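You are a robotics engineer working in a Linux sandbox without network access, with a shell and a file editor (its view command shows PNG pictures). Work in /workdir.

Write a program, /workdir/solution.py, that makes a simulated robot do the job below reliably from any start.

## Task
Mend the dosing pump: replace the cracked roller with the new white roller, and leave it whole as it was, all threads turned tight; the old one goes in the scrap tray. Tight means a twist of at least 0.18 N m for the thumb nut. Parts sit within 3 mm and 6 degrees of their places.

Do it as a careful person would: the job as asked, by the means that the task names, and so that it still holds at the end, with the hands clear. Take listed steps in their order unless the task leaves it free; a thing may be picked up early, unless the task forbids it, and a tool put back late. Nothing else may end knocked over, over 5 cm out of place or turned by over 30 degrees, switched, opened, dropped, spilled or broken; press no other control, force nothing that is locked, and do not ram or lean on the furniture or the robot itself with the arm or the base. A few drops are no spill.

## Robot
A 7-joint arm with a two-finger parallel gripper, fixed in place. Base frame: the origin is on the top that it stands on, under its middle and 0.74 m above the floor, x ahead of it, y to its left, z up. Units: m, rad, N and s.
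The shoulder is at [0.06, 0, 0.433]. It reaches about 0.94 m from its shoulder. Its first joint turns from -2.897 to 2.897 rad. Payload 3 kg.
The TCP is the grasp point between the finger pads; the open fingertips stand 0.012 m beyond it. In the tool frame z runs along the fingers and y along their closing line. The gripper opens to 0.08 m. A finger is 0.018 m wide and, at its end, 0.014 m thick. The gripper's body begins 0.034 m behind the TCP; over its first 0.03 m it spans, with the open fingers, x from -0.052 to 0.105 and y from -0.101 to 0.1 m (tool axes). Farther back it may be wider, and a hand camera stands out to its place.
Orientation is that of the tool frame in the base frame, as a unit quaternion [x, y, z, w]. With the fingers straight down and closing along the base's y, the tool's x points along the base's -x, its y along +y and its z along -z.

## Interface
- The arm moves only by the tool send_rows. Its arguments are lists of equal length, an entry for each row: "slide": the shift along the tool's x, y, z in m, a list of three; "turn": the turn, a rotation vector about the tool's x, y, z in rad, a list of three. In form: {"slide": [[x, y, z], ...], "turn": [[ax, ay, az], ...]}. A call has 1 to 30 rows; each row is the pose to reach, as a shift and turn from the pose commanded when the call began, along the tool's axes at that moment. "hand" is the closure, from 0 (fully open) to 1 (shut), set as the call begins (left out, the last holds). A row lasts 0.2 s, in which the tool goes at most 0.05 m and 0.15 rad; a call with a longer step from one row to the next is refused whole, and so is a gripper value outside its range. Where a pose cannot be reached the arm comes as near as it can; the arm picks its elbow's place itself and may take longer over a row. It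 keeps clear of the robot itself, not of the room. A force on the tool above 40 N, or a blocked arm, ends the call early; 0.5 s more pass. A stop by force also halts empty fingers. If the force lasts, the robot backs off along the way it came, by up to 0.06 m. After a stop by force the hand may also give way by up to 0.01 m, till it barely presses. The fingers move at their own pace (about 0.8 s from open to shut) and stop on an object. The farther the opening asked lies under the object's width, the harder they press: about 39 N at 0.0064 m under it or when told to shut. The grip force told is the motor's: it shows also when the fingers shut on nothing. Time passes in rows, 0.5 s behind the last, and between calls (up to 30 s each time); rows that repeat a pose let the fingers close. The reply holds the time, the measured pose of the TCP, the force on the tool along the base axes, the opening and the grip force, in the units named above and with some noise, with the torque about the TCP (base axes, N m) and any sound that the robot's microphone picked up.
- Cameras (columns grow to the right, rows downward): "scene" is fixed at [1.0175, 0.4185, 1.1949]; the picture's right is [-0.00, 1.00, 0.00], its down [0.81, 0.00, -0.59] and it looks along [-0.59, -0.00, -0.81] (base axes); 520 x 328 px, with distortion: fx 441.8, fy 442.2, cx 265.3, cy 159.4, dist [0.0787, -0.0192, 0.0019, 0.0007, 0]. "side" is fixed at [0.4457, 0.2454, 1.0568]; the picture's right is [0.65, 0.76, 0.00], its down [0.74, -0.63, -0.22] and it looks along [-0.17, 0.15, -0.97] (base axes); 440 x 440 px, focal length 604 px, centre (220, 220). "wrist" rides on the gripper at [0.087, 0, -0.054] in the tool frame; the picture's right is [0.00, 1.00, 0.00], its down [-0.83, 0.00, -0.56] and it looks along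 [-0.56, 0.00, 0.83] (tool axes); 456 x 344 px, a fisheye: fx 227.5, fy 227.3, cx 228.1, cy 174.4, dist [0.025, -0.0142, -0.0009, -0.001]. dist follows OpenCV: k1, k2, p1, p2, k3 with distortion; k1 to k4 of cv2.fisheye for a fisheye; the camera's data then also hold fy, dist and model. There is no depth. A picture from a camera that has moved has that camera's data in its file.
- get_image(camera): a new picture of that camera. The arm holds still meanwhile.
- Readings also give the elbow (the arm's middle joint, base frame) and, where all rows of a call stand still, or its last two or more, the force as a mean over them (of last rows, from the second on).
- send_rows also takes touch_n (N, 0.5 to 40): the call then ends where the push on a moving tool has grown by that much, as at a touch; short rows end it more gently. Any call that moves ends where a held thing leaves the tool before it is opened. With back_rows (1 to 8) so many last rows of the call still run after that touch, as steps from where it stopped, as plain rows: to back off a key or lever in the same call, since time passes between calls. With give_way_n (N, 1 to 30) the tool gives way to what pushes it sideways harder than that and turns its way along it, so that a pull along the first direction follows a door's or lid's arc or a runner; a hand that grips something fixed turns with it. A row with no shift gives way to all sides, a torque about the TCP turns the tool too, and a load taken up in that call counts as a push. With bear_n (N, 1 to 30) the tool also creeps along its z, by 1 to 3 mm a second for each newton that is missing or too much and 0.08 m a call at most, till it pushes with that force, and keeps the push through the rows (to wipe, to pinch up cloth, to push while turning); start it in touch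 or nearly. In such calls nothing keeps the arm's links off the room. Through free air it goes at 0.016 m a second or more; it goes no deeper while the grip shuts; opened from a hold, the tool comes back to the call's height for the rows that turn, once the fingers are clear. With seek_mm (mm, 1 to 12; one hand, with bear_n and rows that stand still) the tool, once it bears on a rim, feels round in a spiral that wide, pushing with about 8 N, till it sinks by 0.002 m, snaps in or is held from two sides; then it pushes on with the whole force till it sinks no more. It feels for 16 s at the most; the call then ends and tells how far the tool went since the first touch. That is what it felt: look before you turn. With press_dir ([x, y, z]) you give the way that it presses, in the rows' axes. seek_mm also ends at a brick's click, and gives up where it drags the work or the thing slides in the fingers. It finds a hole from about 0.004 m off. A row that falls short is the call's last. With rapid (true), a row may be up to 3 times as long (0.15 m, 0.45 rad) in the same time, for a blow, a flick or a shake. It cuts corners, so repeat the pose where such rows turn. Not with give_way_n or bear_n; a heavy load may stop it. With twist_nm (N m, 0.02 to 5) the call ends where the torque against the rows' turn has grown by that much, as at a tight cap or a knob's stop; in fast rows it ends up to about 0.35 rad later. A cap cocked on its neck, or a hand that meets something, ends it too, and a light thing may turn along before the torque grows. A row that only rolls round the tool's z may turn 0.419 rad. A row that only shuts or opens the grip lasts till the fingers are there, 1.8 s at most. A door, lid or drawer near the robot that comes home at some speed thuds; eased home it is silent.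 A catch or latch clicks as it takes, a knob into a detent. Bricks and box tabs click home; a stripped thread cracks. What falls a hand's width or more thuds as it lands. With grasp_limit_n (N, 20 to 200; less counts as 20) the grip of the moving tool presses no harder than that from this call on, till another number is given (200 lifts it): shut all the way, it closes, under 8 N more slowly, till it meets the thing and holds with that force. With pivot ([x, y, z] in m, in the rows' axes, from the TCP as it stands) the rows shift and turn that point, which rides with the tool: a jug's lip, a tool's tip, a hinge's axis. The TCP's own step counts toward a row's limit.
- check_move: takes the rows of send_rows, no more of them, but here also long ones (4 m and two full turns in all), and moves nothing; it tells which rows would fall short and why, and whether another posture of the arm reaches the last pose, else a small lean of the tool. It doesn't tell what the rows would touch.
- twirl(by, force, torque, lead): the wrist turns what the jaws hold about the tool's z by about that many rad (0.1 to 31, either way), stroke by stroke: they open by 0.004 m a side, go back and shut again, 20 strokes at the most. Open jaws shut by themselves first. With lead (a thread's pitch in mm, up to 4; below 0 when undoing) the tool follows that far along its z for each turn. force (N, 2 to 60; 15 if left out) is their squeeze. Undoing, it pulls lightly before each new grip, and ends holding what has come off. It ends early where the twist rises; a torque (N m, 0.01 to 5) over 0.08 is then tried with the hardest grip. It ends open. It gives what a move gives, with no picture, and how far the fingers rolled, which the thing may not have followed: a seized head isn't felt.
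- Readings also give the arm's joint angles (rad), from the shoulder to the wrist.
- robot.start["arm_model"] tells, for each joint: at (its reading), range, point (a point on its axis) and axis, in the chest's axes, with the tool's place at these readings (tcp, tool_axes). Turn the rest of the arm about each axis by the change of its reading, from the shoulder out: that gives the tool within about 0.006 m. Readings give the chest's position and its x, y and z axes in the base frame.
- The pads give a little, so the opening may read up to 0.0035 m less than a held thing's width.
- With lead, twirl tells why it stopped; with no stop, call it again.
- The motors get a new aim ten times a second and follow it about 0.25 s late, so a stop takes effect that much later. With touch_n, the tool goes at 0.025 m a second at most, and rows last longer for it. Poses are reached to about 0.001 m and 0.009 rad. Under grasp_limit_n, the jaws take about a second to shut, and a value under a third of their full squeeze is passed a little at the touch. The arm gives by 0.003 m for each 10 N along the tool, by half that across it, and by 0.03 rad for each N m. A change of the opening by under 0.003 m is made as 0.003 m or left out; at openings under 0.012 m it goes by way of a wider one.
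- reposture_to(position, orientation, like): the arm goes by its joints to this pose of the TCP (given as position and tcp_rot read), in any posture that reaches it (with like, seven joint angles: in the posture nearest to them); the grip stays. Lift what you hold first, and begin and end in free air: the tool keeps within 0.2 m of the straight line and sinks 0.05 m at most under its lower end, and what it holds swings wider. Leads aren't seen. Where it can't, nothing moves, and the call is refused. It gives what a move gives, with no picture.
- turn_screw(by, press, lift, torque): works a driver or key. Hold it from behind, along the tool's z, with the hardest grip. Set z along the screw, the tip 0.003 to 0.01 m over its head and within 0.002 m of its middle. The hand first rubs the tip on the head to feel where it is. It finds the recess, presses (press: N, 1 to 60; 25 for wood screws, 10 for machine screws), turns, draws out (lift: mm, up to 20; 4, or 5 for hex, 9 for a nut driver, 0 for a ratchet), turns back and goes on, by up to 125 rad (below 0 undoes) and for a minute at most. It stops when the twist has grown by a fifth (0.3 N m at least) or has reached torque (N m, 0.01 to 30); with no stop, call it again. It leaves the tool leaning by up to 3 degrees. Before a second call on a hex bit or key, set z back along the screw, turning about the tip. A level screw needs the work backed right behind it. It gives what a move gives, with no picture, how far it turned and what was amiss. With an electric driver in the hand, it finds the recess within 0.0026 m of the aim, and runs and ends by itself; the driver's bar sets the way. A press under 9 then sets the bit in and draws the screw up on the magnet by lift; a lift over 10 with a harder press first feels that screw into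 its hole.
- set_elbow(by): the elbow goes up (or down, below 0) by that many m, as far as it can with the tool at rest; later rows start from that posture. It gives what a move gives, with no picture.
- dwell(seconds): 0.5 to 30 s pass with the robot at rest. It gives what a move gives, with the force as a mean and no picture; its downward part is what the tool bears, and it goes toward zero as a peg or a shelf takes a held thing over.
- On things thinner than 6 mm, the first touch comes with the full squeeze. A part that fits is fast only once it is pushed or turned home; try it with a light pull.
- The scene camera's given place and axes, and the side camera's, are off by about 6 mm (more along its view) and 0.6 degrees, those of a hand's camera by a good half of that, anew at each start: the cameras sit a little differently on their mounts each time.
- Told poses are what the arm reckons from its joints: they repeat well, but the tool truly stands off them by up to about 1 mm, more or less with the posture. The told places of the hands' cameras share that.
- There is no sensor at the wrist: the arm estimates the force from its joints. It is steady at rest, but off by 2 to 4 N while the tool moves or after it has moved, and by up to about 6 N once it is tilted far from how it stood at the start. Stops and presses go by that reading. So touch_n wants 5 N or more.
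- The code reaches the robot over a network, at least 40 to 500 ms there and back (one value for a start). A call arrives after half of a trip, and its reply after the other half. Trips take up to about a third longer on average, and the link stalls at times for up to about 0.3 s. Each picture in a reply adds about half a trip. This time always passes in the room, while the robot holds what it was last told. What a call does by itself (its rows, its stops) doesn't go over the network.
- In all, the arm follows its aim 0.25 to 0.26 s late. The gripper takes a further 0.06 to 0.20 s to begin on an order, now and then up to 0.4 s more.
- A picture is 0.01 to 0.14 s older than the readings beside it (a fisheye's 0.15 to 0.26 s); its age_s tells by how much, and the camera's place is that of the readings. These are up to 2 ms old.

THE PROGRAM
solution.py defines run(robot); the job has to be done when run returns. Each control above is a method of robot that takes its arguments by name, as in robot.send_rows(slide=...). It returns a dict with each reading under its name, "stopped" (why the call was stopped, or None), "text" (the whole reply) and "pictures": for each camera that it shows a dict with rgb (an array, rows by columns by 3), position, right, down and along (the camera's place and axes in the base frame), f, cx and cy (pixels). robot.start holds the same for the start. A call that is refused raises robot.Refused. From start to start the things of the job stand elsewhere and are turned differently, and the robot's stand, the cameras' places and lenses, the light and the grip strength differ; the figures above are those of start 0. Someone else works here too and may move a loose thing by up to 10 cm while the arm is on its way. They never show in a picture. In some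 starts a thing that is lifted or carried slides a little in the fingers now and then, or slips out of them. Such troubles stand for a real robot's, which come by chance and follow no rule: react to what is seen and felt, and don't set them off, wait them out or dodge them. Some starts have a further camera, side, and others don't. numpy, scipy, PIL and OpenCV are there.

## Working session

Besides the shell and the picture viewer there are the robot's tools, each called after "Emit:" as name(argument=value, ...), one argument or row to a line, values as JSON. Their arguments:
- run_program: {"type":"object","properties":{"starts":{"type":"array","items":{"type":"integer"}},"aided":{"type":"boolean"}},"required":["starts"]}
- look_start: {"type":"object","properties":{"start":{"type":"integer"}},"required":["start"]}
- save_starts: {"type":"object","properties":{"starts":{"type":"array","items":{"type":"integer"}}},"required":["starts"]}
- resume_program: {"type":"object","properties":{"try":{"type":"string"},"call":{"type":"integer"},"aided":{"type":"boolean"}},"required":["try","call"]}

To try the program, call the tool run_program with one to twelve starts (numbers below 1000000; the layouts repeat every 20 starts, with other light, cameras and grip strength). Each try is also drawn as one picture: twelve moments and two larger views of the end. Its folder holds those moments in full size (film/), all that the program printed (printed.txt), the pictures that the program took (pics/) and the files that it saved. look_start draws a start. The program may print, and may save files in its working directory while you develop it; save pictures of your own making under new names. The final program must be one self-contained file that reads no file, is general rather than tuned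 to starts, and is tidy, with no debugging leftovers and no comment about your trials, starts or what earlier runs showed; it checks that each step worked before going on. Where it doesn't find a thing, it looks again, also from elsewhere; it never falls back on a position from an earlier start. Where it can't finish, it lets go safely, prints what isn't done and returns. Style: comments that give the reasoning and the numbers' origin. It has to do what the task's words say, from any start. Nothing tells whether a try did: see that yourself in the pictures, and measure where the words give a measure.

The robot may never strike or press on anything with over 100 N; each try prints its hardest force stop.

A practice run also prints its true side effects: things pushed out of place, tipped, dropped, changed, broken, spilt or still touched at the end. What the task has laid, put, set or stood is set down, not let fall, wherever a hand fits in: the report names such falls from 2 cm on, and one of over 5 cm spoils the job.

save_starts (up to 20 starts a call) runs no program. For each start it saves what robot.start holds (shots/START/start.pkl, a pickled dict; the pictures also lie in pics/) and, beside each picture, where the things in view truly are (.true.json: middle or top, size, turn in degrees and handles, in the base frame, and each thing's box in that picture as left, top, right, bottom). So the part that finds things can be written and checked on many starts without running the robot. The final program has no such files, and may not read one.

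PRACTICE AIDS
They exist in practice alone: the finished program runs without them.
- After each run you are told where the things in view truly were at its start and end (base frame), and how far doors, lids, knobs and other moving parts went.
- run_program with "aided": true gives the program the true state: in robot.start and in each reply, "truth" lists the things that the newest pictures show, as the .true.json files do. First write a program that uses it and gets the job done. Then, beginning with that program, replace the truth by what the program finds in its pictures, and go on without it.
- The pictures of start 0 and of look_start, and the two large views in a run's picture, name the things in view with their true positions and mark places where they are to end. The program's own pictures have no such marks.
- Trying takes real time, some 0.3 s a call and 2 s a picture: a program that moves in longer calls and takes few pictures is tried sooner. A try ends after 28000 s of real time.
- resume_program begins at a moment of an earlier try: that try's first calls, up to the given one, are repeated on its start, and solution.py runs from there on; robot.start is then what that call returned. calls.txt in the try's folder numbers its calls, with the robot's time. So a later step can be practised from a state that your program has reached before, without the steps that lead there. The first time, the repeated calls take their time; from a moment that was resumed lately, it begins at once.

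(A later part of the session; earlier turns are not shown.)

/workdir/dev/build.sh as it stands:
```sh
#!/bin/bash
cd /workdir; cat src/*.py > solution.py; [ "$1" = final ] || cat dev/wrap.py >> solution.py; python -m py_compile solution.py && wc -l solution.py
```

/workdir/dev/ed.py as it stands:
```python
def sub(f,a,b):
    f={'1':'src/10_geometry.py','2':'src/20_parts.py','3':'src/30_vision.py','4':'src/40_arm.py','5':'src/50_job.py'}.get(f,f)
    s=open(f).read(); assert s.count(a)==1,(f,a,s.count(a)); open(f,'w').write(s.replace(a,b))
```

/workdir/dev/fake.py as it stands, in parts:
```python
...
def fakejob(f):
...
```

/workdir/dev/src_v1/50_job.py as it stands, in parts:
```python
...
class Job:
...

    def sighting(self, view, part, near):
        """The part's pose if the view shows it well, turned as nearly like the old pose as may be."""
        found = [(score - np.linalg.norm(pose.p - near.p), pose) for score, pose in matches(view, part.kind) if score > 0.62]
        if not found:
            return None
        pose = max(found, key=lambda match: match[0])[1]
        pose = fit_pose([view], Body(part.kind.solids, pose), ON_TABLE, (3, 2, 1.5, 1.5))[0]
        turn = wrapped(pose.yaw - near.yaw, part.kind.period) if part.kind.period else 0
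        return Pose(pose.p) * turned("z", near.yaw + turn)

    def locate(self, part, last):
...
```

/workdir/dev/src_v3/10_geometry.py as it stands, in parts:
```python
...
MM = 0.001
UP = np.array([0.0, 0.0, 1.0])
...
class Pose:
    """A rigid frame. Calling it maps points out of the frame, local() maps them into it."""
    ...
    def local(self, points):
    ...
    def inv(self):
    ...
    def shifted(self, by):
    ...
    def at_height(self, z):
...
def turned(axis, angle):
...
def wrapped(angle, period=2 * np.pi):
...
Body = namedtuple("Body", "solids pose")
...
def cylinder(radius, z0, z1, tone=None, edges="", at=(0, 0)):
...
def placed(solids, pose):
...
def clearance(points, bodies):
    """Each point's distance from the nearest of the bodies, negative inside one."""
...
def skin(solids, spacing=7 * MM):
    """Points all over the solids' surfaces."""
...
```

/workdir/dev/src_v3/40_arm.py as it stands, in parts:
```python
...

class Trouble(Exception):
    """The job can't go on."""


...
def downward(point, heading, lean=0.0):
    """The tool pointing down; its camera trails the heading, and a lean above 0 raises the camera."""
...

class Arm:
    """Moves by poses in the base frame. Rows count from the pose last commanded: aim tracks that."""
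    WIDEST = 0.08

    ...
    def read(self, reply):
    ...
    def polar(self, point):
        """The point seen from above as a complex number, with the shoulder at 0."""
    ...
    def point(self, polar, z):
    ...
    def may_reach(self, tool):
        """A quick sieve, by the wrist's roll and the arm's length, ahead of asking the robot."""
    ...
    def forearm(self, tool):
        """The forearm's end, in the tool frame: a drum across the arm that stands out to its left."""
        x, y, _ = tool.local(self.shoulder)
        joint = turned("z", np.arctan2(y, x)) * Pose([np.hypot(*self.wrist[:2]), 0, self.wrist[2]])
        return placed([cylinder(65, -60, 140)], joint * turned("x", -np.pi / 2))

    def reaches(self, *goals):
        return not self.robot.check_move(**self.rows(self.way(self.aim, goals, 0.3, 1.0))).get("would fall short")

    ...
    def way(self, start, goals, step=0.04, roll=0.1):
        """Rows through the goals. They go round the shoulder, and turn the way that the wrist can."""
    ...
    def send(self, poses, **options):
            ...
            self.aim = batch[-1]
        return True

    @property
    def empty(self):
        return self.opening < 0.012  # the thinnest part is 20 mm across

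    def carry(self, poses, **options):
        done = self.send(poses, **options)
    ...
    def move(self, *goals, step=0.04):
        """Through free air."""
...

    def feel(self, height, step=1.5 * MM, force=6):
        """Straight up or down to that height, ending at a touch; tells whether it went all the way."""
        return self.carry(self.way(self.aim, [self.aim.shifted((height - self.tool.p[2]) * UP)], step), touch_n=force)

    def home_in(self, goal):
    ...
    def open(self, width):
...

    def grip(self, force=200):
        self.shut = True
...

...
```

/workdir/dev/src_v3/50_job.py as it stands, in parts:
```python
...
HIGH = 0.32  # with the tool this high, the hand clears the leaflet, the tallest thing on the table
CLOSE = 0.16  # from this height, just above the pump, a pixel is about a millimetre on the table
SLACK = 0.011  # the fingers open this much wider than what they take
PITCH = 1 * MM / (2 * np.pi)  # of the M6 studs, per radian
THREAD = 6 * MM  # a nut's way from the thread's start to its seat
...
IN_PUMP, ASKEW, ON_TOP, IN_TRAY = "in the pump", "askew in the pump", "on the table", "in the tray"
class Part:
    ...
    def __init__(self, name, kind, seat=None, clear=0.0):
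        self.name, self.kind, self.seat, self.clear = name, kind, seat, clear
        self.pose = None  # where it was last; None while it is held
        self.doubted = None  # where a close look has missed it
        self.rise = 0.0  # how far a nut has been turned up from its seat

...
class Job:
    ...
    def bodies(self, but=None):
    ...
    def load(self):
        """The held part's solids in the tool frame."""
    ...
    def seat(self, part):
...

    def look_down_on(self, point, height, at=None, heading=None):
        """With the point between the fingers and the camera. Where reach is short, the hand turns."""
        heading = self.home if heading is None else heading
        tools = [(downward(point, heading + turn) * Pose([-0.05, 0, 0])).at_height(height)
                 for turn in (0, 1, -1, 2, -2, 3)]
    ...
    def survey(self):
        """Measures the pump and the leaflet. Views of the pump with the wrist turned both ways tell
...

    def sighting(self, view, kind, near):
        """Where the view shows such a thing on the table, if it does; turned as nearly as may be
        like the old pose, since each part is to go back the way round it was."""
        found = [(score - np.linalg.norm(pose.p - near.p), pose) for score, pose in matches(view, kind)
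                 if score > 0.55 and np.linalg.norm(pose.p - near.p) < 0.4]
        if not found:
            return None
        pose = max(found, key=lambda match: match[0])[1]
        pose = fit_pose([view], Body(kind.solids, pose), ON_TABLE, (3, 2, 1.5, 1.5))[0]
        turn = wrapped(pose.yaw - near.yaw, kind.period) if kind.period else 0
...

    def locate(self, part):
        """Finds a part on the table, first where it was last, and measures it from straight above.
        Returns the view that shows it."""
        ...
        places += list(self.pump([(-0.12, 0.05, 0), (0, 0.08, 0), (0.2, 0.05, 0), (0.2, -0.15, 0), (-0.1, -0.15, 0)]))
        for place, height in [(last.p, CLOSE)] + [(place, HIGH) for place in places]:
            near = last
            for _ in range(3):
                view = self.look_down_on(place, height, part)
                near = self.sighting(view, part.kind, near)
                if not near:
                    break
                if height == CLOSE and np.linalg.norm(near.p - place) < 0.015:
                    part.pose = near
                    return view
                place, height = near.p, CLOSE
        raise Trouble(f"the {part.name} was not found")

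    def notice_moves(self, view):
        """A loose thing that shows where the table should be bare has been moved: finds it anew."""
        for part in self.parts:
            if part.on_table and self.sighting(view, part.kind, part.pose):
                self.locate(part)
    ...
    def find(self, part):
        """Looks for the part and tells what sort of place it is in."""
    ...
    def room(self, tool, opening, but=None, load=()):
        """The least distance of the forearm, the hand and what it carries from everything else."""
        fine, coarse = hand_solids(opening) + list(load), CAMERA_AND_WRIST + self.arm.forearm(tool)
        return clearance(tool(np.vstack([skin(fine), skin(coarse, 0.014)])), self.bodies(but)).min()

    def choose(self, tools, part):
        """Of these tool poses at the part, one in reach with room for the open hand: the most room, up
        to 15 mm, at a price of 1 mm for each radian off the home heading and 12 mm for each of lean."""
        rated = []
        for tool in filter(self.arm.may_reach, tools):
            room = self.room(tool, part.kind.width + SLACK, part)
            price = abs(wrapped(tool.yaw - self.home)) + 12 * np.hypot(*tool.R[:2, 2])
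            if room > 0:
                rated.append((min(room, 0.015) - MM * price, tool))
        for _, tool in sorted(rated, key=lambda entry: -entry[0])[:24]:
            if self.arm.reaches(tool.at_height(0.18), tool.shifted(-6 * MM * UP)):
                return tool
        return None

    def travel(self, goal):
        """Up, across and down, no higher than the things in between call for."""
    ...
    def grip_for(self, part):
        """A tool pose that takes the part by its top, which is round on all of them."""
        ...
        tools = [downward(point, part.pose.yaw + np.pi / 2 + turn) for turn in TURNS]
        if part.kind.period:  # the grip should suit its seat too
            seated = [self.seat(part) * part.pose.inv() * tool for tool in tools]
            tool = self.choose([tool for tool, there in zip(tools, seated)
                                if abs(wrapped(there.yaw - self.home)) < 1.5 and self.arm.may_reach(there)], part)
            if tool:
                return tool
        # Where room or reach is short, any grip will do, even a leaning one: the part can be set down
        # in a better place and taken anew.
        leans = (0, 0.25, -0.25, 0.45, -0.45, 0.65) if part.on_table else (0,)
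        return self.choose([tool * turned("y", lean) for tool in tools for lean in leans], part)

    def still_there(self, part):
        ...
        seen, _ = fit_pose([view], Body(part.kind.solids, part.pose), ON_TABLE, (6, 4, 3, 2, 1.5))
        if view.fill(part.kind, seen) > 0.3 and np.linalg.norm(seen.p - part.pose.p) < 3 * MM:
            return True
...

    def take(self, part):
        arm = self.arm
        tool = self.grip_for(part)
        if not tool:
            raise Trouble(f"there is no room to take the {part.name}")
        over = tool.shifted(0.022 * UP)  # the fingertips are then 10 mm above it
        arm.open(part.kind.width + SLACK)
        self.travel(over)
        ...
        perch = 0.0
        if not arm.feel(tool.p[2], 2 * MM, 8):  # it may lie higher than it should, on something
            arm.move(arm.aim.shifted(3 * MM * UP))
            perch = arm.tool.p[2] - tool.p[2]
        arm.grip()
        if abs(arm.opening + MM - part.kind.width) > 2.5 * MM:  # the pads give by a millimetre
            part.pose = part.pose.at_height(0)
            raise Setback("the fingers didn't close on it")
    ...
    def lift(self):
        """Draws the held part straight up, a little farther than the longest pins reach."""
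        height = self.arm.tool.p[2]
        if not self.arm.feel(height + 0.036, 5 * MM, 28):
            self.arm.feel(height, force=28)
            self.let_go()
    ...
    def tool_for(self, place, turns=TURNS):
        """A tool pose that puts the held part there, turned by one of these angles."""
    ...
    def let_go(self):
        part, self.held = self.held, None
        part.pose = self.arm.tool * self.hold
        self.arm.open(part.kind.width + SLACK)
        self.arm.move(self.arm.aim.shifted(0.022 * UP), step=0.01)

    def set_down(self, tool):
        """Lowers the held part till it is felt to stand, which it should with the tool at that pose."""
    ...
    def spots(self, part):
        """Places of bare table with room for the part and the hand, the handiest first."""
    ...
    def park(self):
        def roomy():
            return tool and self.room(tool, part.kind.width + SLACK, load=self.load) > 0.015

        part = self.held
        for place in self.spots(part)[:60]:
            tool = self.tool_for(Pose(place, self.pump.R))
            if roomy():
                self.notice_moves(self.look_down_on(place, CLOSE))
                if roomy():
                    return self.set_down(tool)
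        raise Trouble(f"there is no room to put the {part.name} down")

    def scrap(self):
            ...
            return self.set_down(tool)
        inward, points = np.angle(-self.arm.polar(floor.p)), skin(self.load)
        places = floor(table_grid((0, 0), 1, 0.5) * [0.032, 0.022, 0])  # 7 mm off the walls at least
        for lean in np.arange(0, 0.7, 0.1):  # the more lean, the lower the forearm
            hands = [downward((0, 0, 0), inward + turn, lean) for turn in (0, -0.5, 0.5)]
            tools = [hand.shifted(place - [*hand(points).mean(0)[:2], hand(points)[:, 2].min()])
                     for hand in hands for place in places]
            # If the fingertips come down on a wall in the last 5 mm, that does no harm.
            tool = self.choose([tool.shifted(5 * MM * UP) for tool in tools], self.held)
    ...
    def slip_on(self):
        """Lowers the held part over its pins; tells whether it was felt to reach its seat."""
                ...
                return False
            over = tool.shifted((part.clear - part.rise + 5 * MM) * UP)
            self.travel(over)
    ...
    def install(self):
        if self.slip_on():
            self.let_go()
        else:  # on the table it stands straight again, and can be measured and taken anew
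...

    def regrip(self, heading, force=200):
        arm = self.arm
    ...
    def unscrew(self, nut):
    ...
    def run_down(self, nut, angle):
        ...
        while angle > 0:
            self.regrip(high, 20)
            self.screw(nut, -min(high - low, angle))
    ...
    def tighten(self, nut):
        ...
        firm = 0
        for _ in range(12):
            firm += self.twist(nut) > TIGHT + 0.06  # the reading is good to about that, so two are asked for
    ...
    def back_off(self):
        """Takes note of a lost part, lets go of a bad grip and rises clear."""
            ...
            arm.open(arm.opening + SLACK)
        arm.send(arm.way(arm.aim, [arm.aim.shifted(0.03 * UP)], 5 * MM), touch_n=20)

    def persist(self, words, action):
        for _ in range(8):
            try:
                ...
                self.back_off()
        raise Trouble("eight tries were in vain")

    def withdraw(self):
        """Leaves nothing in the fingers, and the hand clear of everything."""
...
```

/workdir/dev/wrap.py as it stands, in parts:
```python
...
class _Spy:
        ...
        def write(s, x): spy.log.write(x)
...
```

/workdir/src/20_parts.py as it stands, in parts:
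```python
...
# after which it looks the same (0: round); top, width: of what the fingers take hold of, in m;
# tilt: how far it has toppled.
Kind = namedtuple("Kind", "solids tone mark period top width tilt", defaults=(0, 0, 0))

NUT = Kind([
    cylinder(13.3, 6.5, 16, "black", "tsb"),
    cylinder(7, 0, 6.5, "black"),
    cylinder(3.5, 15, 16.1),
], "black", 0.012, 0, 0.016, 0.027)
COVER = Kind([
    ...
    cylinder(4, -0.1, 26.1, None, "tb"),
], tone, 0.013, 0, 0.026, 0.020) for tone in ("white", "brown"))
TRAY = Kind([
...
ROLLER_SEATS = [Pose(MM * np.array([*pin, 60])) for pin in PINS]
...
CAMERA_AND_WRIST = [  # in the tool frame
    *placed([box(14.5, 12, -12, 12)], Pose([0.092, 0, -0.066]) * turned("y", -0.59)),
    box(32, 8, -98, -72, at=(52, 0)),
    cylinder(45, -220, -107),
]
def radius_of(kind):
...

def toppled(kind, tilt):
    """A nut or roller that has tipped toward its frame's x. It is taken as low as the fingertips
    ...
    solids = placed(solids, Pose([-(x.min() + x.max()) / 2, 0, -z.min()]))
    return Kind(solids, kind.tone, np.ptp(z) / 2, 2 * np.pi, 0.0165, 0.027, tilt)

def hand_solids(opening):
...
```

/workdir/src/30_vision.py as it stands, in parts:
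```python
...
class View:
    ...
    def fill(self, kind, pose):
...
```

View /workdir/v/m.png

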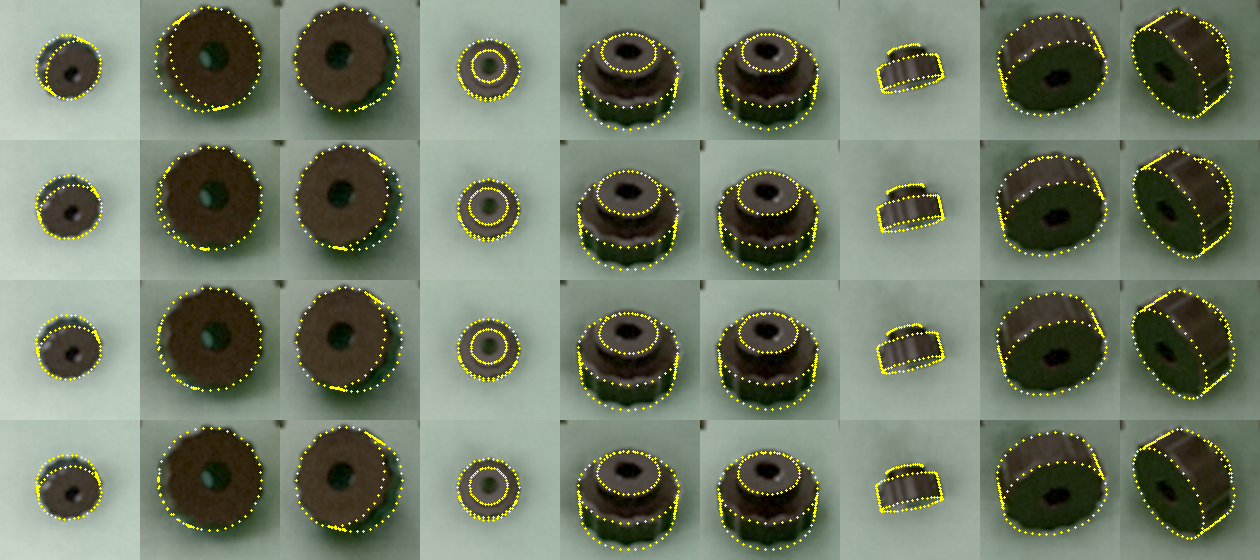

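```bash
cd /workdir && python - <<'E'
exec(open('dev/ed.py').read())
# ---- parts
sub('2','''# tilt: how far it has toppled.
Kind = namedtuple("Kind", "solids tone mark period top width tilt", defaults=(0, 0, 0))''',
'''# falls: the tilts at which it can come to rest, each with its period, in degrees; tilt: its own.
Kind = namedtuple("Kind", "solids tone mark period top width falls tilt", defaults=(0, 0, (), 0))''')
sub('2','''    cylinder(7, 0, 6.5, "black"),
    cylinder(3.5, 15, 16.1),
], "black", 0.012, 0, 0.016, 0.027)''','''    cylinder(8, 0, 6.5, "black"),
    cylinder(3.5, 15, 16.1),
], "black", 0.012, 0, 0.016, 0.027, [(45, 360), (90, 360), (180, 10)])''')
sub('2','''], tone, 0.013, 0, 0.026, 0.020) for''','''], tone, 0.013, 0, 0.026, 0.020, [(90, 180)]) for''')
sub('2','def toppled(kind, tilt):','def toppled(kind, tilt, period):')
sub('2','np.ptp(z) / 2, 2 * np.pi, 0.0165, 0.027, tilt)','np.ptp(z) / 2, period, 0.0165, 0.027, tilt=tilt)')
# ---- arm
sub('4','''class Arm:
''','''def drawn_back(tool, rise):
    """The tool moved back along its own axis, till it is that much higher."""
    return tool.shifted(rise * tool.R[:, 2] / tool.R[2, 2])


class Arm:
''')
sub('4','''        """The forearm's end, in the tool frame: a drum across the arm that stands out to its left."""
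        x, y, _ = tool.local(self.shoulder)
        joint = turned("z", np.arctan2(y, x)) * Pose([np.hypot(*self.wrist[:2]), 0, self.wrist[2]])
        return placed([cylinder(65, -60, 140)], joint * turned("x", -np.pi / 2))
''','''        """The forearm's end, in the tool frame: a drum across the arm that stands out to its left.
        To get down to the table near its stand, the arm twists out of its plane, either way."""
        x, y, _ = tool.local(self.shoulder)
        sways = (0, -1.3, 1.3) if abs(self.polar(tool.p)) < 0.35 and tool.p[2] < 0.1 else (0,)
        joint = Pose([np.hypot(*self.wrist[:2]), 0, self.wrist[2]]) * turned("x", -np.pi / 2)
        return [placed([cylinder(65, -60, 140)], turned("z", np.arctan2(y, x) + sway) * joint)[0] for sway in sways]
''')
sub('4','''    def feel(self, height, step=1.5 * MM, force=6):
        """Straight up or down to that height, ending at a touch; tells whether it went all the way."""
        return self.carry(self.way(self.aim, [self.aim.shifted((height - self.tool.p[2]) * UP)], step), touch_n=force)
''','''    def feel(self, height, step=1.5 * MM, force=6, axial=False):
        """Up or down to that height, ending at a touch; tells whether it went all the way."""
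        rise = height - self.tool.p[2]
        goal = drawn_back(self.aim, rise) if axial else self.aim.shifted(rise * UP)
        return self.carry(self.way(self.aim, [goal], step), touch_n=force)
''')
sub('4','''    def grip(self, force=200):''','''    def grip(self, force=FIRM):''')
sub('4','''class Trouble(Exception):''','''FIRM = 36  # N of squeeze. A pad that skids on a tight nut can jolt the arm by twice that.
GENTLE = 20  # the lightest grip


class Trouble(Exception):''')
# ---- job
sub('5','''SLACK = 0.011''','''LOW = 0.09  # the fingers, with a small part in them, then just clear the tallest loose thing
SLACK = 0.011''')
sub('5','''        self.pose = None  # where it was last; None while it is held
''','''        self.ways_up = [kind] + [toppled(kind, *np.radians(fall)) for fall in kind.falls]
        self.upset = False  # whether it may have toppled since it was last seen
        self.pose = None  # where it was last; None while it is held
''')
sub('5','''    def look_down_on(self, point, height, at=None, heading=None):
        """With the point between the fingers and the camera. Where reach is short, the hand turns."""
        heading = self.home if heading is None else heading
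        tools = [(downward(point, heading + turn) * Pose([-0.05, 0, 0])).at_height(height)''',
'''    def look_down_on(self, point, height, at=None, heading=None, past=0.05):
        """With the fingers that far past the point. Where reach is short, the hand turns."""
        heading = self.home if heading is None else heading
        tools = [(downward(point, heading + turn) * Pose([-past, 0, 0])).at_height(height)''')
sub('5','''    def sighting(self, view, kind, near):
        """Where the view shows such a thing on the table, if it does; turned as nearly as may be
        like the old pose, since each part is to go back the way round it was."""
        found = [(score - np.linalg.norm(pose.p - near.p), pose) for score, pose in matches(view, kind)
                 if score > 0.55 and np.linalg.norm(pose.p - near.p) < 0.4]
        if not found:
            return None
        pose = max(found, key=lambda match: match[0])[1]
''','''    def sighting(self, view, part, near):
        """Where the view shows such a part on the table, if it does; turned as nearly as may be
        like the old pose, since each part is to go back the way round it was."""
        found = [(score - np.linalg.norm(pose.p - near.p), pose, kind)
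                 for kind in (part.ways_up if part.upset else [part.kind]) for score, pose in matches(view, kind)
                 if score > 0.55 and np.linalg.norm(pose.p - near.p) < 0.4]
        if not found:
            return None
        _, pose, kind = max(found, key=lambda match: match[0])
''')
sub('5','''    def locate(self, part):
''','''    def examine(self, part, view):
        """Finds which way up the part lies: only the true way fits slanting views from all sides."""
        views = [view] + [self.look_down_on(part.pose.p, LOW, part, self.home + turn, past=-0.03)
                          for turn in (0, -1.5, 1.5)]
        found = [(*climb(views, kind, part.pose * turned("z", turn)), kind)
                 for kind in part.ways_up for turn in np.arange(0, kind.period or 0.1, 0.6)]
        _, pose, part.kind = max(found, key=lambda match: match[0])
        part.pose, part.upset = fit_pose(views, Body(part.kind.solids, pose), ON_TABLE, (3, 2, 1.5, 1.5))[0], False

    def locate(self, part):
''')
sub('5','''        for place, height in [(last.p, CLOSE)] + [(place, HIGH) for place in places]:
            near = last
            for _ in range(3):
                view = self.look_down_on(place, height, part)
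                near = self.sighting(view, part.kind, near)
                if not near:
                    break
                if height == CLOSE and np.linalg.norm(near.p - place) < 0.015:
                    part.pose = near
                    return view
                place, height = near.p, CLOSE
''','''        close = LOW if self.held else CLOSE  # nothing is carried higher than need be
        for place, height in [(last.p, close)] + [(place, HIGH) for place in places]:
            near = last
            for _ in range(3):
                view = self.look_down_on(place, height, part)
                near = self.sighting(view, part, near)
                if not near:
                    break
                if height == close and np.linalg.norm(near.p - place) < 0.015:
                    part.pose = near
                    if part.upset:
                        self.examine(part, view)
                    return view
                place, height = near.p, close
''')
sub('5','self.sighting(view, part.kind, part.pose)','self.sighting(view, part, part.pose)')
sub('5','''    def choose(self, tools, part):''','''    def choose(self, tools, part, margin=0.0):''')
sub('5','''        rated = []
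        for tool in filter(self.arm.may_reach, tools):
            room = self.room(tool, part.kind.width + SLACK, part)
            price = abs(wrapped(tool.yaw - self.home)) + 12 * np.hypot(*tool.R[:2, 2])
            if room > 0:
                rated.append((min(room, 0.015) - MM * price, tool))
        for _, tool in sorted(rated, key=lambda entry: -entry[0])[:24]:
            if self.arm.reaches(tool.at_height(0.18), tool.shifted(-6 * MM * UP)):
                return tool
''','''        rated, opening = [], part.kind.width + SLACK
        for tool in filter(self.arm.may_reach, tools):
            room = self.room(tool, opening, part)
            price = abs(wrapped(tool.yaw - self.home)) + 12 * np.hypot(*tool.R[:2, 2])
            if room > margin:
                rated.append((min(room, 0.015) - MM * price, tool))
        for _, tool in sorted(rated, key=lambda entry: -entry[0])[:24]:
            way_in = [drawn_back(tool, ABOVE).shifted(rise * UP) for rise in (0, 0.015, 0.03)]
            if (all(self.room(pose, opening, part) > 0 for pose in way_in)
                    and self.arm.reaches(tool.at_height(0.18), tool.shifted(-6 * MM * UP))):
                return tool
''')
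sub('5','''PITCH = 1 * MM''','''ABOVE = 0.022  # this far above a grip, the fingertips are 10 mm clear of the part
PITCH = 1 * MM''')
sub('5','''        if part.kind.period:  # the grip should suit its seat too
            seated = [self.seat(part) * part.pose.inv() * tool for tool in tools]
            tool = self.choose([tool for tool, there in zip(tools, seated)
                                if abs(wrapped(there.yaw - self.home)) < 1.5 and self.arm.may_reach(there)], part)
            if tool:
                return tool
        # Where room or reach is short, any grip will do, even a leaning one: the part can be set down
        # in a better place and taken anew.
        leans = (0, 0.25, -0.25, 0.45, -0.45, 0.65) if part.on_table else (0,)
        return self.choose([tool * turned("y", lean) for tool in tools for lean in leans], part)
''','''        suitable = []
        if part.kind.tilt:  # square to its sides or its ends
            suitable = tools[::10]
        elif part.kind.period:  # the grip should suit its seat too
            seated = [self.seat(part) * part.pose.inv() * tool for tool in tools]
            suitable = [tool for tool, there in zip(tools, seated)
                        if abs(wrapped(there.yaw - self.home)) < 1.5 and self.arm.may_reach(there)]
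        # Where room or reach is short, any grip will do, even one that leans about the fingertips: the
        # part can be set down in a better place and taken anew.
        leans = (0, 0.25, -0.25, 0.45, LEAST_LEAN, 0.65, MOST_LEAN) if part.on_table else (0,)
        others = [tool * Pose([-0.01 * lean, 0, 0]) * turned("y", lean) for tool in tools for lean in leans]
        tool = self.choose(suitable, part) or self.choose(others, part)
        if not tool:
            raise Trouble(f"there is no room to take the {part.name}")
        return tool
''')
sub('5','''PITCH = 1 * MM''','''LEAST_LEAN, MOST_LEAN = -0.5, 0.8  # the camera, or the gripper's body, is then 10 mm off the table
PITCH = 1 * MM''')
sub('5','view.fill(part.kind, seen) > 0.3 and','view.fill(part.kind, seen) > 0.6 and')
sub('5','''    def take(self, part):
        arm = self.arm
        tool = self.grip_for(part)
        if not tool:
            raise Trouble(f"there is no room to take the {part.name}")
        over = tool.shifted(0.022 * UP)  # the fingertips are then 10 mm above it
''','''    def take(self, part, tool=None):
        arm, tool = self.arm, tool or self.grip_for(part)
        over = drawn_back(tool, ABOVE)
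        part.upset = len(part.ways_up) > 1  # till it has been set down on its foot
''')
sub('5','''        if not arm.feel(tool.p[2], 2 * MM, 8):  # it may lie higher than it should, on something
''','''        if not arm.feel(tool.p[2], 2 * MM, 8, axial=True):  # it may lie higher than it should, on something
''')
sub('5','''        if abs(arm.opening + MM - part.kind.width) > 2.5 * MM:  # the pads give by a millimetre
''','''        misfit = abs(arm.opening + MM - part.kind.width)  # the pads give by a millimetre
        if arm.empty or (misfit > 2.5 * MM and not part.kind.tilt):
''')
sub('5','''        """Draws the held part straight up, a little farther than the longest pins reach."""
        height = self.arm.tool.p[2]
        if not self.arm.feel(height + 0.036, 5 * MM, 28):
            self.arm.feel(height, force=28)''','''        """Draws the held part up, a little farther than the longest pins reach."""
        height = self.arm.tool.p[2]
        if not self.arm.feel(height + 0.036, 5 * MM, 28, axial=True):
            self.arm.feel(height, force=28)''')
sub('5','''        part.pose = self.arm.tool * self.hold
        self.arm.open(part.kind.width + SLACK)
        self.arm.move(self.arm.aim.shifted(0.022 * UP), step=0.01)
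''','''        part.pose, part.upset = self.arm.tool * self.hold, part.kind.tilt > 0
        self.arm.open(part.kind.width + SLACK)
        self.arm.move(self.arm.aim.shifted(ABOVE * UP), step=0.01)

    def lowered(self, tool, place):
        """The tool shifted so that the held part's middle is over the place, and its lowest point as high."""
        points = tool(skin(self.load, 3 * MM))
        return tool.shifted(place - [*points.mean(0)[:2], points[:, 2].min()])
''')
sub('5','''        part = self.held
        for place in self.spots(part)[:60]:
            tool = self.tool_for(Pose(place, self.pump.R))
            if roomy():
                self.notice_moves(self.look_down_on(place, CLOSE))
                if roomy():
                    return self.set_down(tool)
        raise Trouble(f"there is no room to put the {part.name} down")
''','''        part, kind = self.held, self.held.kind
        for place in self.spots(part)[:200]:
            if kind.tilt:  # so that it can be stood up there
                pose = Pose(place) * turned("z", np.angle(self.arm.polar(place)))
                tool = self.swing(part, pose, 0.012) and self.tool_for(pose, np.arange(0, 2 * np.pi, kind.period))
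            else:
                tool = self.tool_for(Pose(place, self.pump.R))
            if roomy():  # the look has to pass under the held part, whose foot is then above all loose things
                self.notice_moves(self.look_down_on(place, kind.top + 0.065, past=radius_of(kind) - 0.015))
                if roomy():
                    return self.set_down(tool)
        raise Trouble(f"there is no room to put the {part.name} down")

    def swing(self, part, pose, margin=0.0):
        """The two tool poses between which the hand turns a toppled part back, if that swing is
        nearly in the arm's own plane and there is room for it."""
        kind, outward = part.kind, np.angle(self.arm.polar(pose.p))
        heading, head = outward + wrapped(pose.yaw - outward, kind.period), kind.solids[0]
        top = (Pose(pose.p) * turned("z", heading) * head.frame)(head.half * UP)
        tools = [downward(top, heading, lean).at_height(kind.top)
                 for lean in (MOST_LEAN, max(MOST_LEAN - kind.tilt, LEAST_LEAN))]
        return abs(heading - outward) < 0.5 and all(self.choose([tool], part, margin) for tool in tools) and tools

    def stand_up(self, part, first, last):
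        """A full swing is 75 degrees: a part that lay on its side rights itself from there when let go,
        and one that lay upside down is then on its side."""
        place = part.pose.p
        self.take(part, first)
        self.lift()
        self.set_down(self.lowered(last, place))
''')
sub('5','''            return tool and self.room(tool, part.kind.width + SLACK, load=self.load) > 0.015''','''            return tool and self.room(tool, kind.width + SLACK, load=self.load) > 0.015''')
sub('5','''        inward, points = np.angle(-self.arm.polar(floor.p)), skin(self.load)
''','''        inward = np.angle(-self.arm.polar(floor.p))
''')
sub('5','''            hands = [downward((0, 0, 0), inward + turn, lean) for turn in (0, -0.5, 0.5)]
            tools = [hand.shifted(place - [*hand(points).mean(0)[:2], hand(points)[:, 2].min()])
                     for hand in hands for place in places]
''','''            tools = [self.lowered(downward(place, inward + turn, lean), place)
                     for turn in (0, -0.5, 0.5) for place in places]
''')
sub('5','part.rise + 5 * MM) * UP)','part.rise + 8 * MM) * UP)  # it may have sunk in the fingers')
sub('5','''        if self.slip_on():
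''','''        if not self.held.kind.tilt and self.slip_on():
''')
sub('5','''                return True
            self.take(part)
''','''                return True
            swing = place == IN_PUMP and part.kind.tilt and self.swing(part, part.pose)
            if swing:
                self.stand_up(part, *swing)
                return False
            self.take(part)
''')
sub('5','def regrip(self, heading, force=200):','def regrip(self, heading, force=FIRM):')
sub('5','self.regrip(high, 20)','self.regrip(high, GENTLE)')
sub('5','[arm.aim.shifted(0.03 * UP)], 5 * MM), touch_n=20)','[drawn_back(arm.aim, 0.03)], 5 * MM), touch_n=20)')
sub('5','for _ in range(8):','for _ in range(12):')
sub('5','eight tries','twelve tries')
E
dev/build.sh; cat dev/t_map.py
```

```text
1398 solution.py
exec(open('/workdir/dev/fake.py').read())
from multiprocessing import Pool
r=sys.argv[1]; name=sys.argv[2]
f=[f for f in sorted(glob.glob(f'runs/{r}/v*.pkl')) if load(f)['st'].startswith('take') and name in vload(f).name][0]
j,v=fakejob(f); L=j.pump.inv()*j.leaflet; print(L.p,L.yaw,j.pump.local(j.arm.shoulder)); part=j.parts[v.d['at']]
def cell(xy):
    part.pose=j.pump*Pose([*xy,0]); l=j.leaflet.local(part.pose.p)
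    if clearance(part.pose(skin(part.kind.solids)),j.bodies(part)).min()<.003 or l[1]>0 and abs(l[0])<.21: return '#'
    t=j.grip_for(part)
    if not t: return 'X'
    rm=j.room(t,part.kind.width+SLACK,part); l=np.hypot(*t.R[:2,2])
    return '!' if rm<.002 else '.' if l<.01 else str(int(l*10))
xs=np.arange(-.16,.161,.02); t0=time.time()
with Pool(2) as P:
    for y in np.arange(.135,-.14,-.015): print('%5.0f '%(y*1000)+''.join(P.map(cell,[(x,y) for x in xs])))
```

```bash
cd /workdir && nproc && python - <<'E'
s=open('dev/t_map.py').read()
s=s.replace("    t=j.grip_for(part)\n    if not t: return 'X'","    try: t=j.grip_for(part)\n    except Trouble: return 'X'").replace("<.003 or l[1]","<.0005 or l[1]").replace("np.arange(.135,-.14,-.015)","[.13,.11,.09,.08,.069,.05,.03,0,-.03,-.05,-.069,-.08,-.09,-.11]").replace("np.arange(-.16,.161,.02)","[-.14,-.12,-.105,-.092,-.08,-.06,-.04,-.02,0,.02,.04,.06,.08,.092,.105,.12,.14]")
open('dev/t_map.py','w').write(s)
E
time python dev/t_map.py 022_start227 nut; cat > dev/t_x.py <<'E'
exec(open('/workdir/dev/fake.py').read())
j,v=fakejob('runs/022_start227/v0452.pkl')
for r in (.4,.55,.7):
  print([round(1000*min((t:=downward([r,0,.016],h,l))(skin(j.arm.forearm(t),.014))[:,2].min() for h in TURNS)) for l in (-.5,.65,.8)])
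for f in sorted(glob.glob('runs/0[12][0-9]_*/v*.pkl')):
    p=load(f)
    if 'still_there' in p.get('st','') and np.hypot(p['tcp'][0]-.06,p['tcp'][1])<.4:
        j,v=fakejob(f); part=j.parts[p['at']]
        try: t=j.grip_for(part); o=(round(np.hypot(*t.R[:2,2]),2),round(wrapped(t.yaw-j.home),1),round(j.room(t,part.kind.width+SLACK,part),3))
        except Trouble: o='NONE'
        print(f,part.name,round(abs(j.arm.polar(p['tcp'])),3),o)
E
python dev/t_x.py
```

```text
2
[59, 24, -12]
[59, 24, -8]
[59, 24, -10]
runs/017_start34/v0274.pkl new roller 0.383 (np.float64(0.0), np.float64(-0.5), np.float64(0.018))
runs/017_start54/v0278.pkl new roller 0.384 (np.float64(0.0), np.float64(-0.5), np.float64(0.018))
runs/018_start34/v0263.pkl new roller 0.383 (np.float64(0.0), np.float64(-0.5), np.float64(0.018))
runs/018_start52/v0309.pkl cover 0.399 (np.float64(0.0), np.float64(0.0), np.float64(0.081))
runs/018_start57/v0315.pkl cover 0.382 (np.float64(0.0), np.float64(0.0), np.float64(0.102))
runs/018_start59/v0261.pkl new roller 0.315 (np.float64(0.25), np.float64(-0.0), np.float64(0.003))
runs/022_start14/v0269.pkl new roller 0.384 (np.float64(0.0), np.float64(-0.5), np.float64(0.018))
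runs/022_start239/v0271.pkl new roller 0.317 (np.float64(0.25), np.float64(0.0), np.float64(0.004))
runs/022_start239/v0290.pkl new roller 0.283 (np.float64(0.48), np.float64(0.3), np.float64(0.018))
runs/023_start6/v0055.pkl new roller 0.367 (np.float64(0.25), np.float64(0.0), np.float64(0.017))Traceback (most recent call last):
  File "/workdir/dev/t_map.py", line 4, in <module>
    f=[f for f in sorted(glob.glob(f'runs/{r}/v*.pkl')) if load(f)['st'].startswith('take') and name in vload(f).name][0]
      ~~~~~~~~~~~~~~~~~~~~~~~~~~~~~~~~~~~~~~~~~~~~~~~~~~~~~~~~~~~~~~~~~~~~~~~~~~~~~~~~~~~~~~~~~~~~~~~~~~~~~~~~~~~~~~~~^^^
IndexError: list index out of range

real	0m0.299s
user	0m0.464s
sys	0m0.024s
```

```bash
cd /workdir && cat > dev/t_x.py <<'E'
exec(open('/workdir/dev/fake.py').read())
import re
for f in sorted(glob.glob('runs/0[12][0-9]_*/v*.pkl')):
    p=load(f)
    if 'still_there' in p.get('st','') and np.hypot(p['tcp'][0]-.06,p['tcp'][1])<.43:
        j,v=fakejob(f); part=j.parts[p['at']]; n=int(f[-8:-4])
        L=[l for l in open(f[:-9]+'log.txt') if l[0].isdigit() and int(l.split()[0])>=n-1 and 'j7=' in l]
        j7=float(re.search(r'j7=(\S+)',L[0]).group(1)); t=v.tool.shifted(-.022*UP); x,y,_=t.local(j.arm.shoulder)
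        joint = Pose([np.hypot(*j.arm.wrist[:2]), 0, j.arm.wrist[2]]) * turned("x", -np.pi / 2)
        rm=lambda a: round(1000*clearance(t(skin(placed([cylinder(65,-60,140)],turned('z',a)*joint),.014)),j.bodies(part)).min())
        a0=np.arctan2(y,x); b=np.angle(j.arm.polar(t.p))
        print(f[5:-10],part.name[-6:],'r %.3f bear %.1f head-bear %.1f sway %.2f'%(abs(j.arm.polar(t.p)),b,j.arm.heading(t)-b,wrapped(-j7-a0)),'room model',rm(a0),'actual',rm(-j7),[rm(a0+s) for s in (-1.3,1.3)])
E
python dev/t_x.py; sed -i "s/.startswith('take')/.count('still_there')/" dev/t_map.py;  time python dev/t_map.py 022_start227 nut
```

```text
017_start34 roller r 0.383 bear 1.2 head-bear 0.7 sway -0.54 room model 80 actual 75 [69, 63]
017_start54 roller r 0.384 bear 1.2 head-bear 0.7 sway -0.06 room model 81 actual 82 [69, 63]
018_start26 mb nut r 0.425 bear 1.0 head-bear 1.4 sway 0.35 room model 37 actual 32 [81, 36]
018_start34 roller r 0.383 bear 1.2 head-bear 0.7 sway -0.51 room model 80 actual 76 [69, 63]
018_start52 cover r 0.399 bear 0.5 head-bear 1.8 sway -0.66 room model 129 actual 116 [147, 149]
018_start57 roller r 0.400 bear 0.7 head-bear 0.1 sway -0.38 room model 94 actual 75 [69, 26]
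018_start57 cover r 0.382 bear -0.1 head-bear 1.7 sway -0.48 room model 168 actual 145 [136, 182]
018_start59 roller r 0.315 bear -0.2 head-bear 1.0 sway 1.42 room model 61 actual -5 [42, -5]
022_start14 roller r 0.384 bear 1.2 head-bear 0.7 sway -0.73 room model 80 actual 69 [68, 63]
022_start239 roller r 0.317 bear -0.2 head-bear 1.0 sway 1.51 room model 61 actual -6 [43, -5]
022_start239 roller r 0.283 bear -0.0 head-bear 0.8 sway 1.67 room model 87 actual -4 [59, -4]
022_start244 mb nut r 0.409 bear 0.9 head-bear 1.4 sway 0.55 room model 42 actual 31 [79, 35]
023_start6 roller r 0.367 bear 1.1 head-bear 1.3 sway 1.17 room model 64 actual 70 [51, 69]
[-0.07  0.09 -0.  ] -0.1159972223676715 [-0.53 -0.17  0.43]
  130 #################
  110 #################
   90 #################
   80 2!XXX############
   69 ...XXXXXXX#######
   50 7!XX#########XXX2
   30 74XX#########XX!2
    0 .2#############2.
  -30 .22X#########X22.
  -50 .222#########222.
  -69 .222444444444222.
  -80 ..2224444444222..
  -90 ...22244444222...
 -110 ......24442......
real	1m39.151s
user	2m55.361s
sys	0m0.115s
```

```bash
cd /workdir && python - <<'E'
exec(open('dev/ed.py').read())
sub('4','(0, -1.3, 1.3)','(0, -1.5, 1.5)')
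sub('5','''        fine, coarse = hand_solids(opening) + list(load), CAMERA_AND_WRIST + self.arm.forearm(tool)
        return clearance(tool(np.vstack([skin(fine), skin(coarse, 0.014)])), self.bodies(but)).min()
''','''        hand = tool(skin(hand_solids(opening) + list(load)))
        wrist = tool(skin(CAMERA_AND_WRIST + self.arm.forearm(tool), 0.014))
        if wrist[:, 2].min() < 8 * MM:  # too near the table
            return 0.0
        return clearance(np.vstack([hand, wrist]), self.bodies(but)).min()
''')
E
cat > dev/exp_top.py <<'E'

import random
def _run(robot):
    job = Job(robot); arm = job.arm
    job.survey(); job.locate(job.tray); job.new.seat = ROLLER_SEATS[2]
    def truth(part):
        T = [t for t in robot.pic.get('truth') or [] if 'centre' in t and np.linalg.norm(t['centre'] - part.pose.p) < 0.025]
        return T and (T[0]['tilt'], round(np.degrees(wrapped(np.radians(T[0]['yaw'] - 90) - part.pose.yaw, np.pi))))
    for part, count in ((job.new, 2), (job.nuts[0], 4)):
        drops = 0
        for k in range(22):
            try:
                if job.held: job.park(); continue
                where = job.find(part) if part.pose else job.locate(part) and ON_TOP
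                print('STATE', part.name[-3:], round(np.degrees(part.kind.tilt)), truth(part))
                if part.kind.tilt:
                    swing = job.swing(part, part.pose)
                    print('STATE', 'swing' if swing else 'repark')
                    if swing: job.stand_up(part, *swing)
                    else: job.take(part); job.lift(); job.install()
                    continue
                if drops == count: break
                drops += 1
                job.take(part)
                if part.kind is NUT and where != ON_TOP: job.unscrew(part)
                job.lift()
                spot = job.spots(part)[0]
                job.travel(downward(spot + random.uniform(0.05, 0.10) * UP, job.home + random.choice([-1.5, 1.5]), random.uniform(0.5, 1.0)))
                arm.open(0.05); part.pose, job.held = arm.tool * job.hold, None
                print('STATE drop'); job.back_off()
            except Setback as e:
                print('While', e); print('STATE !', e); job.back_off()
            except Trouble as e:
                print('While', e); print('STATE !!', e); break
    job.withdraw()
E
dev/build.sh && cat dev/exp_top.py >> solution.py && python -m py_compile solution.py
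```

```text
1401 solution.py
```

Emit:
run_program(
  starts=[0,2,19,9],
  aided=true,
)

```text
start 0: the program ran to its end; ended at 1624 s after 941 calls; force stops 0; side effects: none; picture: runs/029_start0/film.png
truly, at the start (base frame, m): white roller middle [0.156, 0.438, 0.073], turned 45.0 degrees; white roller middle [0.167, 0.398, 0.073], turned 45.0 degrees; white roller middle [0.24, 0.587, 0.013], turned 134.0 degrees; roller spider middle [0.169, 0.425, 0.095], turned 45.0 degrees; pump cover middle [0.173, 0.421, 0.098], turned 45.0 degrees; thumb nut middle [0.127, 0.374, 0.119], turned 45.0 degrees; thumb nut middle [0.22, 0.467, 0.119], turned 45.0 degrees; cracked roller middle [0.197, 0.427, 0.073], turned 45.0 degrees; scrap tray top [0.427, 0.557, 0.004], turned -102.0 degrees
truly, at the end (base frame, m): 
returned 941 calls, cpu 109 | While it slipped out of the fingers While it isn't where it was While it slipped out of the fingers While it slipped out of the fingers

start 2: the program ran to its end; ended at 1939 s after 919 calls; force stops 0; side effects: none; picture: runs/029_start2/film.png
truly, at the start (base frame, m): white roller middle [0.227, 0.438, 0.073], turned 45.0 degrees; white roller middle [0.238, 0.397, 0.073], turned 45.0 degrees; white roller middle [0.327, 0.552, 0.013], turned -158.0 degrees; roller spider middle [0.24, 0.425, 0.095], turned 45.0 degrees; pump cover middle [0.244, 0.421, 0.098], turned 45.0 degrees; thumb nut middle [0.197, 0.374, 0.119], turned 45.0 degrees; thumb nut middle [0.291, 0.467, 0.119], turned 45.0 degrees; cracked roller middle [0.267, 0.427, 0.073], turned 45.0 degrees; scrap tray top [0.423, 0.377, 0.004], turned 2.0 degrees; pump leaflet middle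 [0.023, 0.472, 0.133], turned 40.0 degrees; scrap tray middle [0.423, 0.377, 0.011], turned 2.0 degrees
truly, at the end (base frame, m): white roller middle [0.227, 0.438, 0.073], turned 45.0 degrees; white roller middle [0.238, 0.397, 0.073], turned 45.0 degrees; white roller middle [0.391, 0.482, 0.013], turned 116.0 degrees; roller spider middle [0.24, 0.425, 0.095], turned 45.0 degrees; pump cover middle [0.244, 0.421, 0.098], turned 45.0 degrees; thumb nut middle [0.513, 0.265, 0.008], turned 20.0 degrees; thumb nut middle [0.291, 0.467, 0.119], turned 45.0 degrees; cracked roller middle [0.267, 0.427, 0.073], turned 45.0 degrees; scrap tray top [0.423, 0.377, 0.004], turned 2.0 degrees; scrap tray middle [0.423, 0.377, 0.011], turned 2.0 degrees
returned 919 calls, cpu 108 | While it isn't where it was

start 19: the program ran to its end; ended at 2255 s after 1623 calls; force stops 1, the hardest at 40 N; side effects: none; picture: runs/029_start19/film.png
truly, at the start (base frame, m): white roller middle [0.402, -0.191, 0.073], turned -45.0 degrees; white roller middle [0.362, -0.202, 0.073], turned -45.0 degrees; white roller middle [0.368, -0.073, 0.013], turned -116.0 degrees; roller spider middle [0.39, -0.204, 0.095], turned -45.0 degrees; pump cover middle [0.385, -0.208, 0.098], turned -45.0 degrees; thumb nut middle [0.339, -0.162, 0.119], turned -45.0 degrees; thumb nut middle [0.432, -0.255, 0.119], turned -45.0 degrees; cracked roller middle [0.392, -0.232, 0.073], turned -45.0 degrees; scrap tray top [0.525, -0.37, 0.004], turned 129.0 degrees; scrap tray middle [0.525, -0.37, 0.011], turned 129.0 degrees
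truly, at the end (base frame, m): white roller middle [0.402, -0.191, 0.073], turned -45.0 degrees; white roller middle [0.362, -0.202, 0.073], turned -45.0 degrees; white roller middle [0.274, -0.435, 0.01], turned 27.0 degrees; roller spider middle [0.39, -0.204, 0.095], turned -45.0 degrees; pump cover middle [0.385, -0.208, 0.098], turned -45.0 degrees; thumb nut middle [0.182, -0.456, 0.008], turned 27.0 degrees; thumb nut middle [0.432, -0.255, 0.119], turned -45.0 degrees; cracked roller middle [0.392, -0.232, 0.073], turned -45.0 degrees; scrap tray top [0.525, -0.37, 0.004], turned 129.0 degrees
returned 1623 calls, cpu 127 | While it isn't where it was While it isn't where it was While the arm was stopped on its way While it isn't where it was

start 9: the program ran to its end; ended at 1607 s after 970 calls; force stops 0; side effects: none; picture: runs/029_start9/film.png
truly, at the start (base frame, m): white roller middle [0.227, 0.438, 0.073], turned 45.0 degrees; white roller middle [0.238, 0.397, 0.073], turned 45.0 degrees; white roller middle [0.193, 0.504, 0.013], turned 111.0 degrees; roller spider middle [0.24, 0.425, 0.095], turned 45.0 degrees; pump cover middle [0.244, 0.421, 0.098], turned 45.0 degrees; thumb nut middle [0.197, 0.374, 0.119], turned 45.0 degrees; thumb nut middle [0.291, 0.467, 0.119], turned 45.0 degrees; cracked roller middle [0.267, 0.427, 0.073], turned 45.0 degrees; scrap tray top [0.485, 0.638, 0.004], turned 132.0 degrees
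truly, at the end (base frame, m): 
returned 970 calls, cpu 104 | While it slipped out of the fingers
```

```bash
cd /workdir && cat > dev/states.sh <<'E'
for d in runs/$1*; do echo -n "${d#runs/}: "; grep STATE $d/log.txt | sed -E 's/STATE //; s/, /,/; s/ \[\]//' | tr '\n' ';'; echo; done
E
sh dev/states.sh 029
```

```text
029_start0: ler 0 (0,44);drop;ler 0 (0,54);! it slipped out of the fingers;ler 90 (90,0);repark;! it isn't where it was;ler 90 (90,1);repark;ler 90 (90,0);swing;ler 0 (0,-43);nut 0 (0,90);drop;nut 180 (180,-68);repark;nut 180 (180,-71);repark;nut 180 (180,-74);repark;nut 180;repark;nut 180 (180,-79);repark;nut 180;repark;nut 180 (180,-83);repark;nut 180 (180,-86);repark;! it slipped out of the fingers;nut 90 (90,0);repark;nut 90 (90,2);repark;nut 90 (90,1);swing;nut 0 (0,15);! it slipped out of the fingers;nut 180;repark;nut 180 (180,-18);repark;nut 180;repark;nut 180 (180,-22);repark;nut 180;repark;nut 180;repark;nut 180;repark;nut 180;repark;nut 180;repark;
029_start19: ler 0 (0,-26);drop;ler 90 (90,0);repark;ler 90 (90,0);repark;ler 90 (90,0);repark;ler 90 (90,0);repark;ler 90 (90,1);repark;ler 90 (90,0);repark;ler 90 (90,0);repark;ler 90 (90,-1);repark;ler 90 (90,0);repark;ler 90 (90,-1);repark;ler 90 (90,0);repark;ler 90 (90,0);repark;ler 90 (90,0);repark;ler 90 (90,-1);repark;ler 90 (90,-1);repark;ler 90 (90,0);repark;ler 90 (90,-1);repark;ler 90 (90,-1);repark;ler 90 (90,0);repark;ler 90 (90,0);repark;ler 90 (90,0);repark;nut 0 (0,90);drop;nut 180;repark;nut 180;swing;nut 90 (90,1);swing;! it isn't where it was;nut 90 (90,1);swing;nut 0 (0,-81);drop;nut 180;repark;nut 180 (180,80);swing;nut 90 (90,-2);swing;! it isn't where it was;nut 90 (90,0);swing;nut 0 (0,-18);! the arm was stopped on its way;nut 0 (0,-17);drop;nut 180 (180,78);repark;nut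 180 (180,73);swing;nut 90 (90,1);swing;! it isn't where it was;nut 90 (90,2);swing;nut 0 (0,7);
029_start2: ler 0 (0,-68);drop;ler 90 (90,0);repark;ler 90 (90,0);swing;ler 0;drop;ler 0 (180,67);nut 0 (0,-90);drop;nut 180;repark;nut 180;repark;! it isn't where it was;nut 180 (180,-30);repark;nut 180 (180,-30);repark;nut 180 (180,-29);repark;nut 180;repark;nut 180 (180,-29);repark;nut 180 (180,-28);repark;nut 180;repark;nut 180 (180,-28);repark;nut 180;repark;nut 180;repark;nut 180 (180,-26);repark;nut 180 (180,-25);repark;nut 180 (180,-24);repark;nut 180 (180,-23);repark;nut 180 (180,-23);repark;nut 180 (180,-22);repark;nut 180 (180,-22);repark;nut 180;repark;nut 180 (180,-20);repark;
029_start9: ler 0 (0,21);drop;ler 0;! it slipped out of the fingers;ler 0 (180,81);nut 0 (0,-90);drop;nut 180;repark;nut 180 (180,57);repark;nut 180 (180,58);repark;nut 180 (180,58);repark;nut 180;repark;nut 180;repark;nut 180;repark;nut 180 (180,62);repark;nut 180;repark;nut 180 (180,64);repark;nut 180;repark;nut 180 (180,76);repark;nut 180 (180,76);repark;nut 180;repark;nut 180;repark;nut 180 (180,78);repark;nut 180 (180,79);repark;nut 180 (180,79);repark;nut 180 (180,80);repark;nut 180 (180,80);repark;nut 180;repark;
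```

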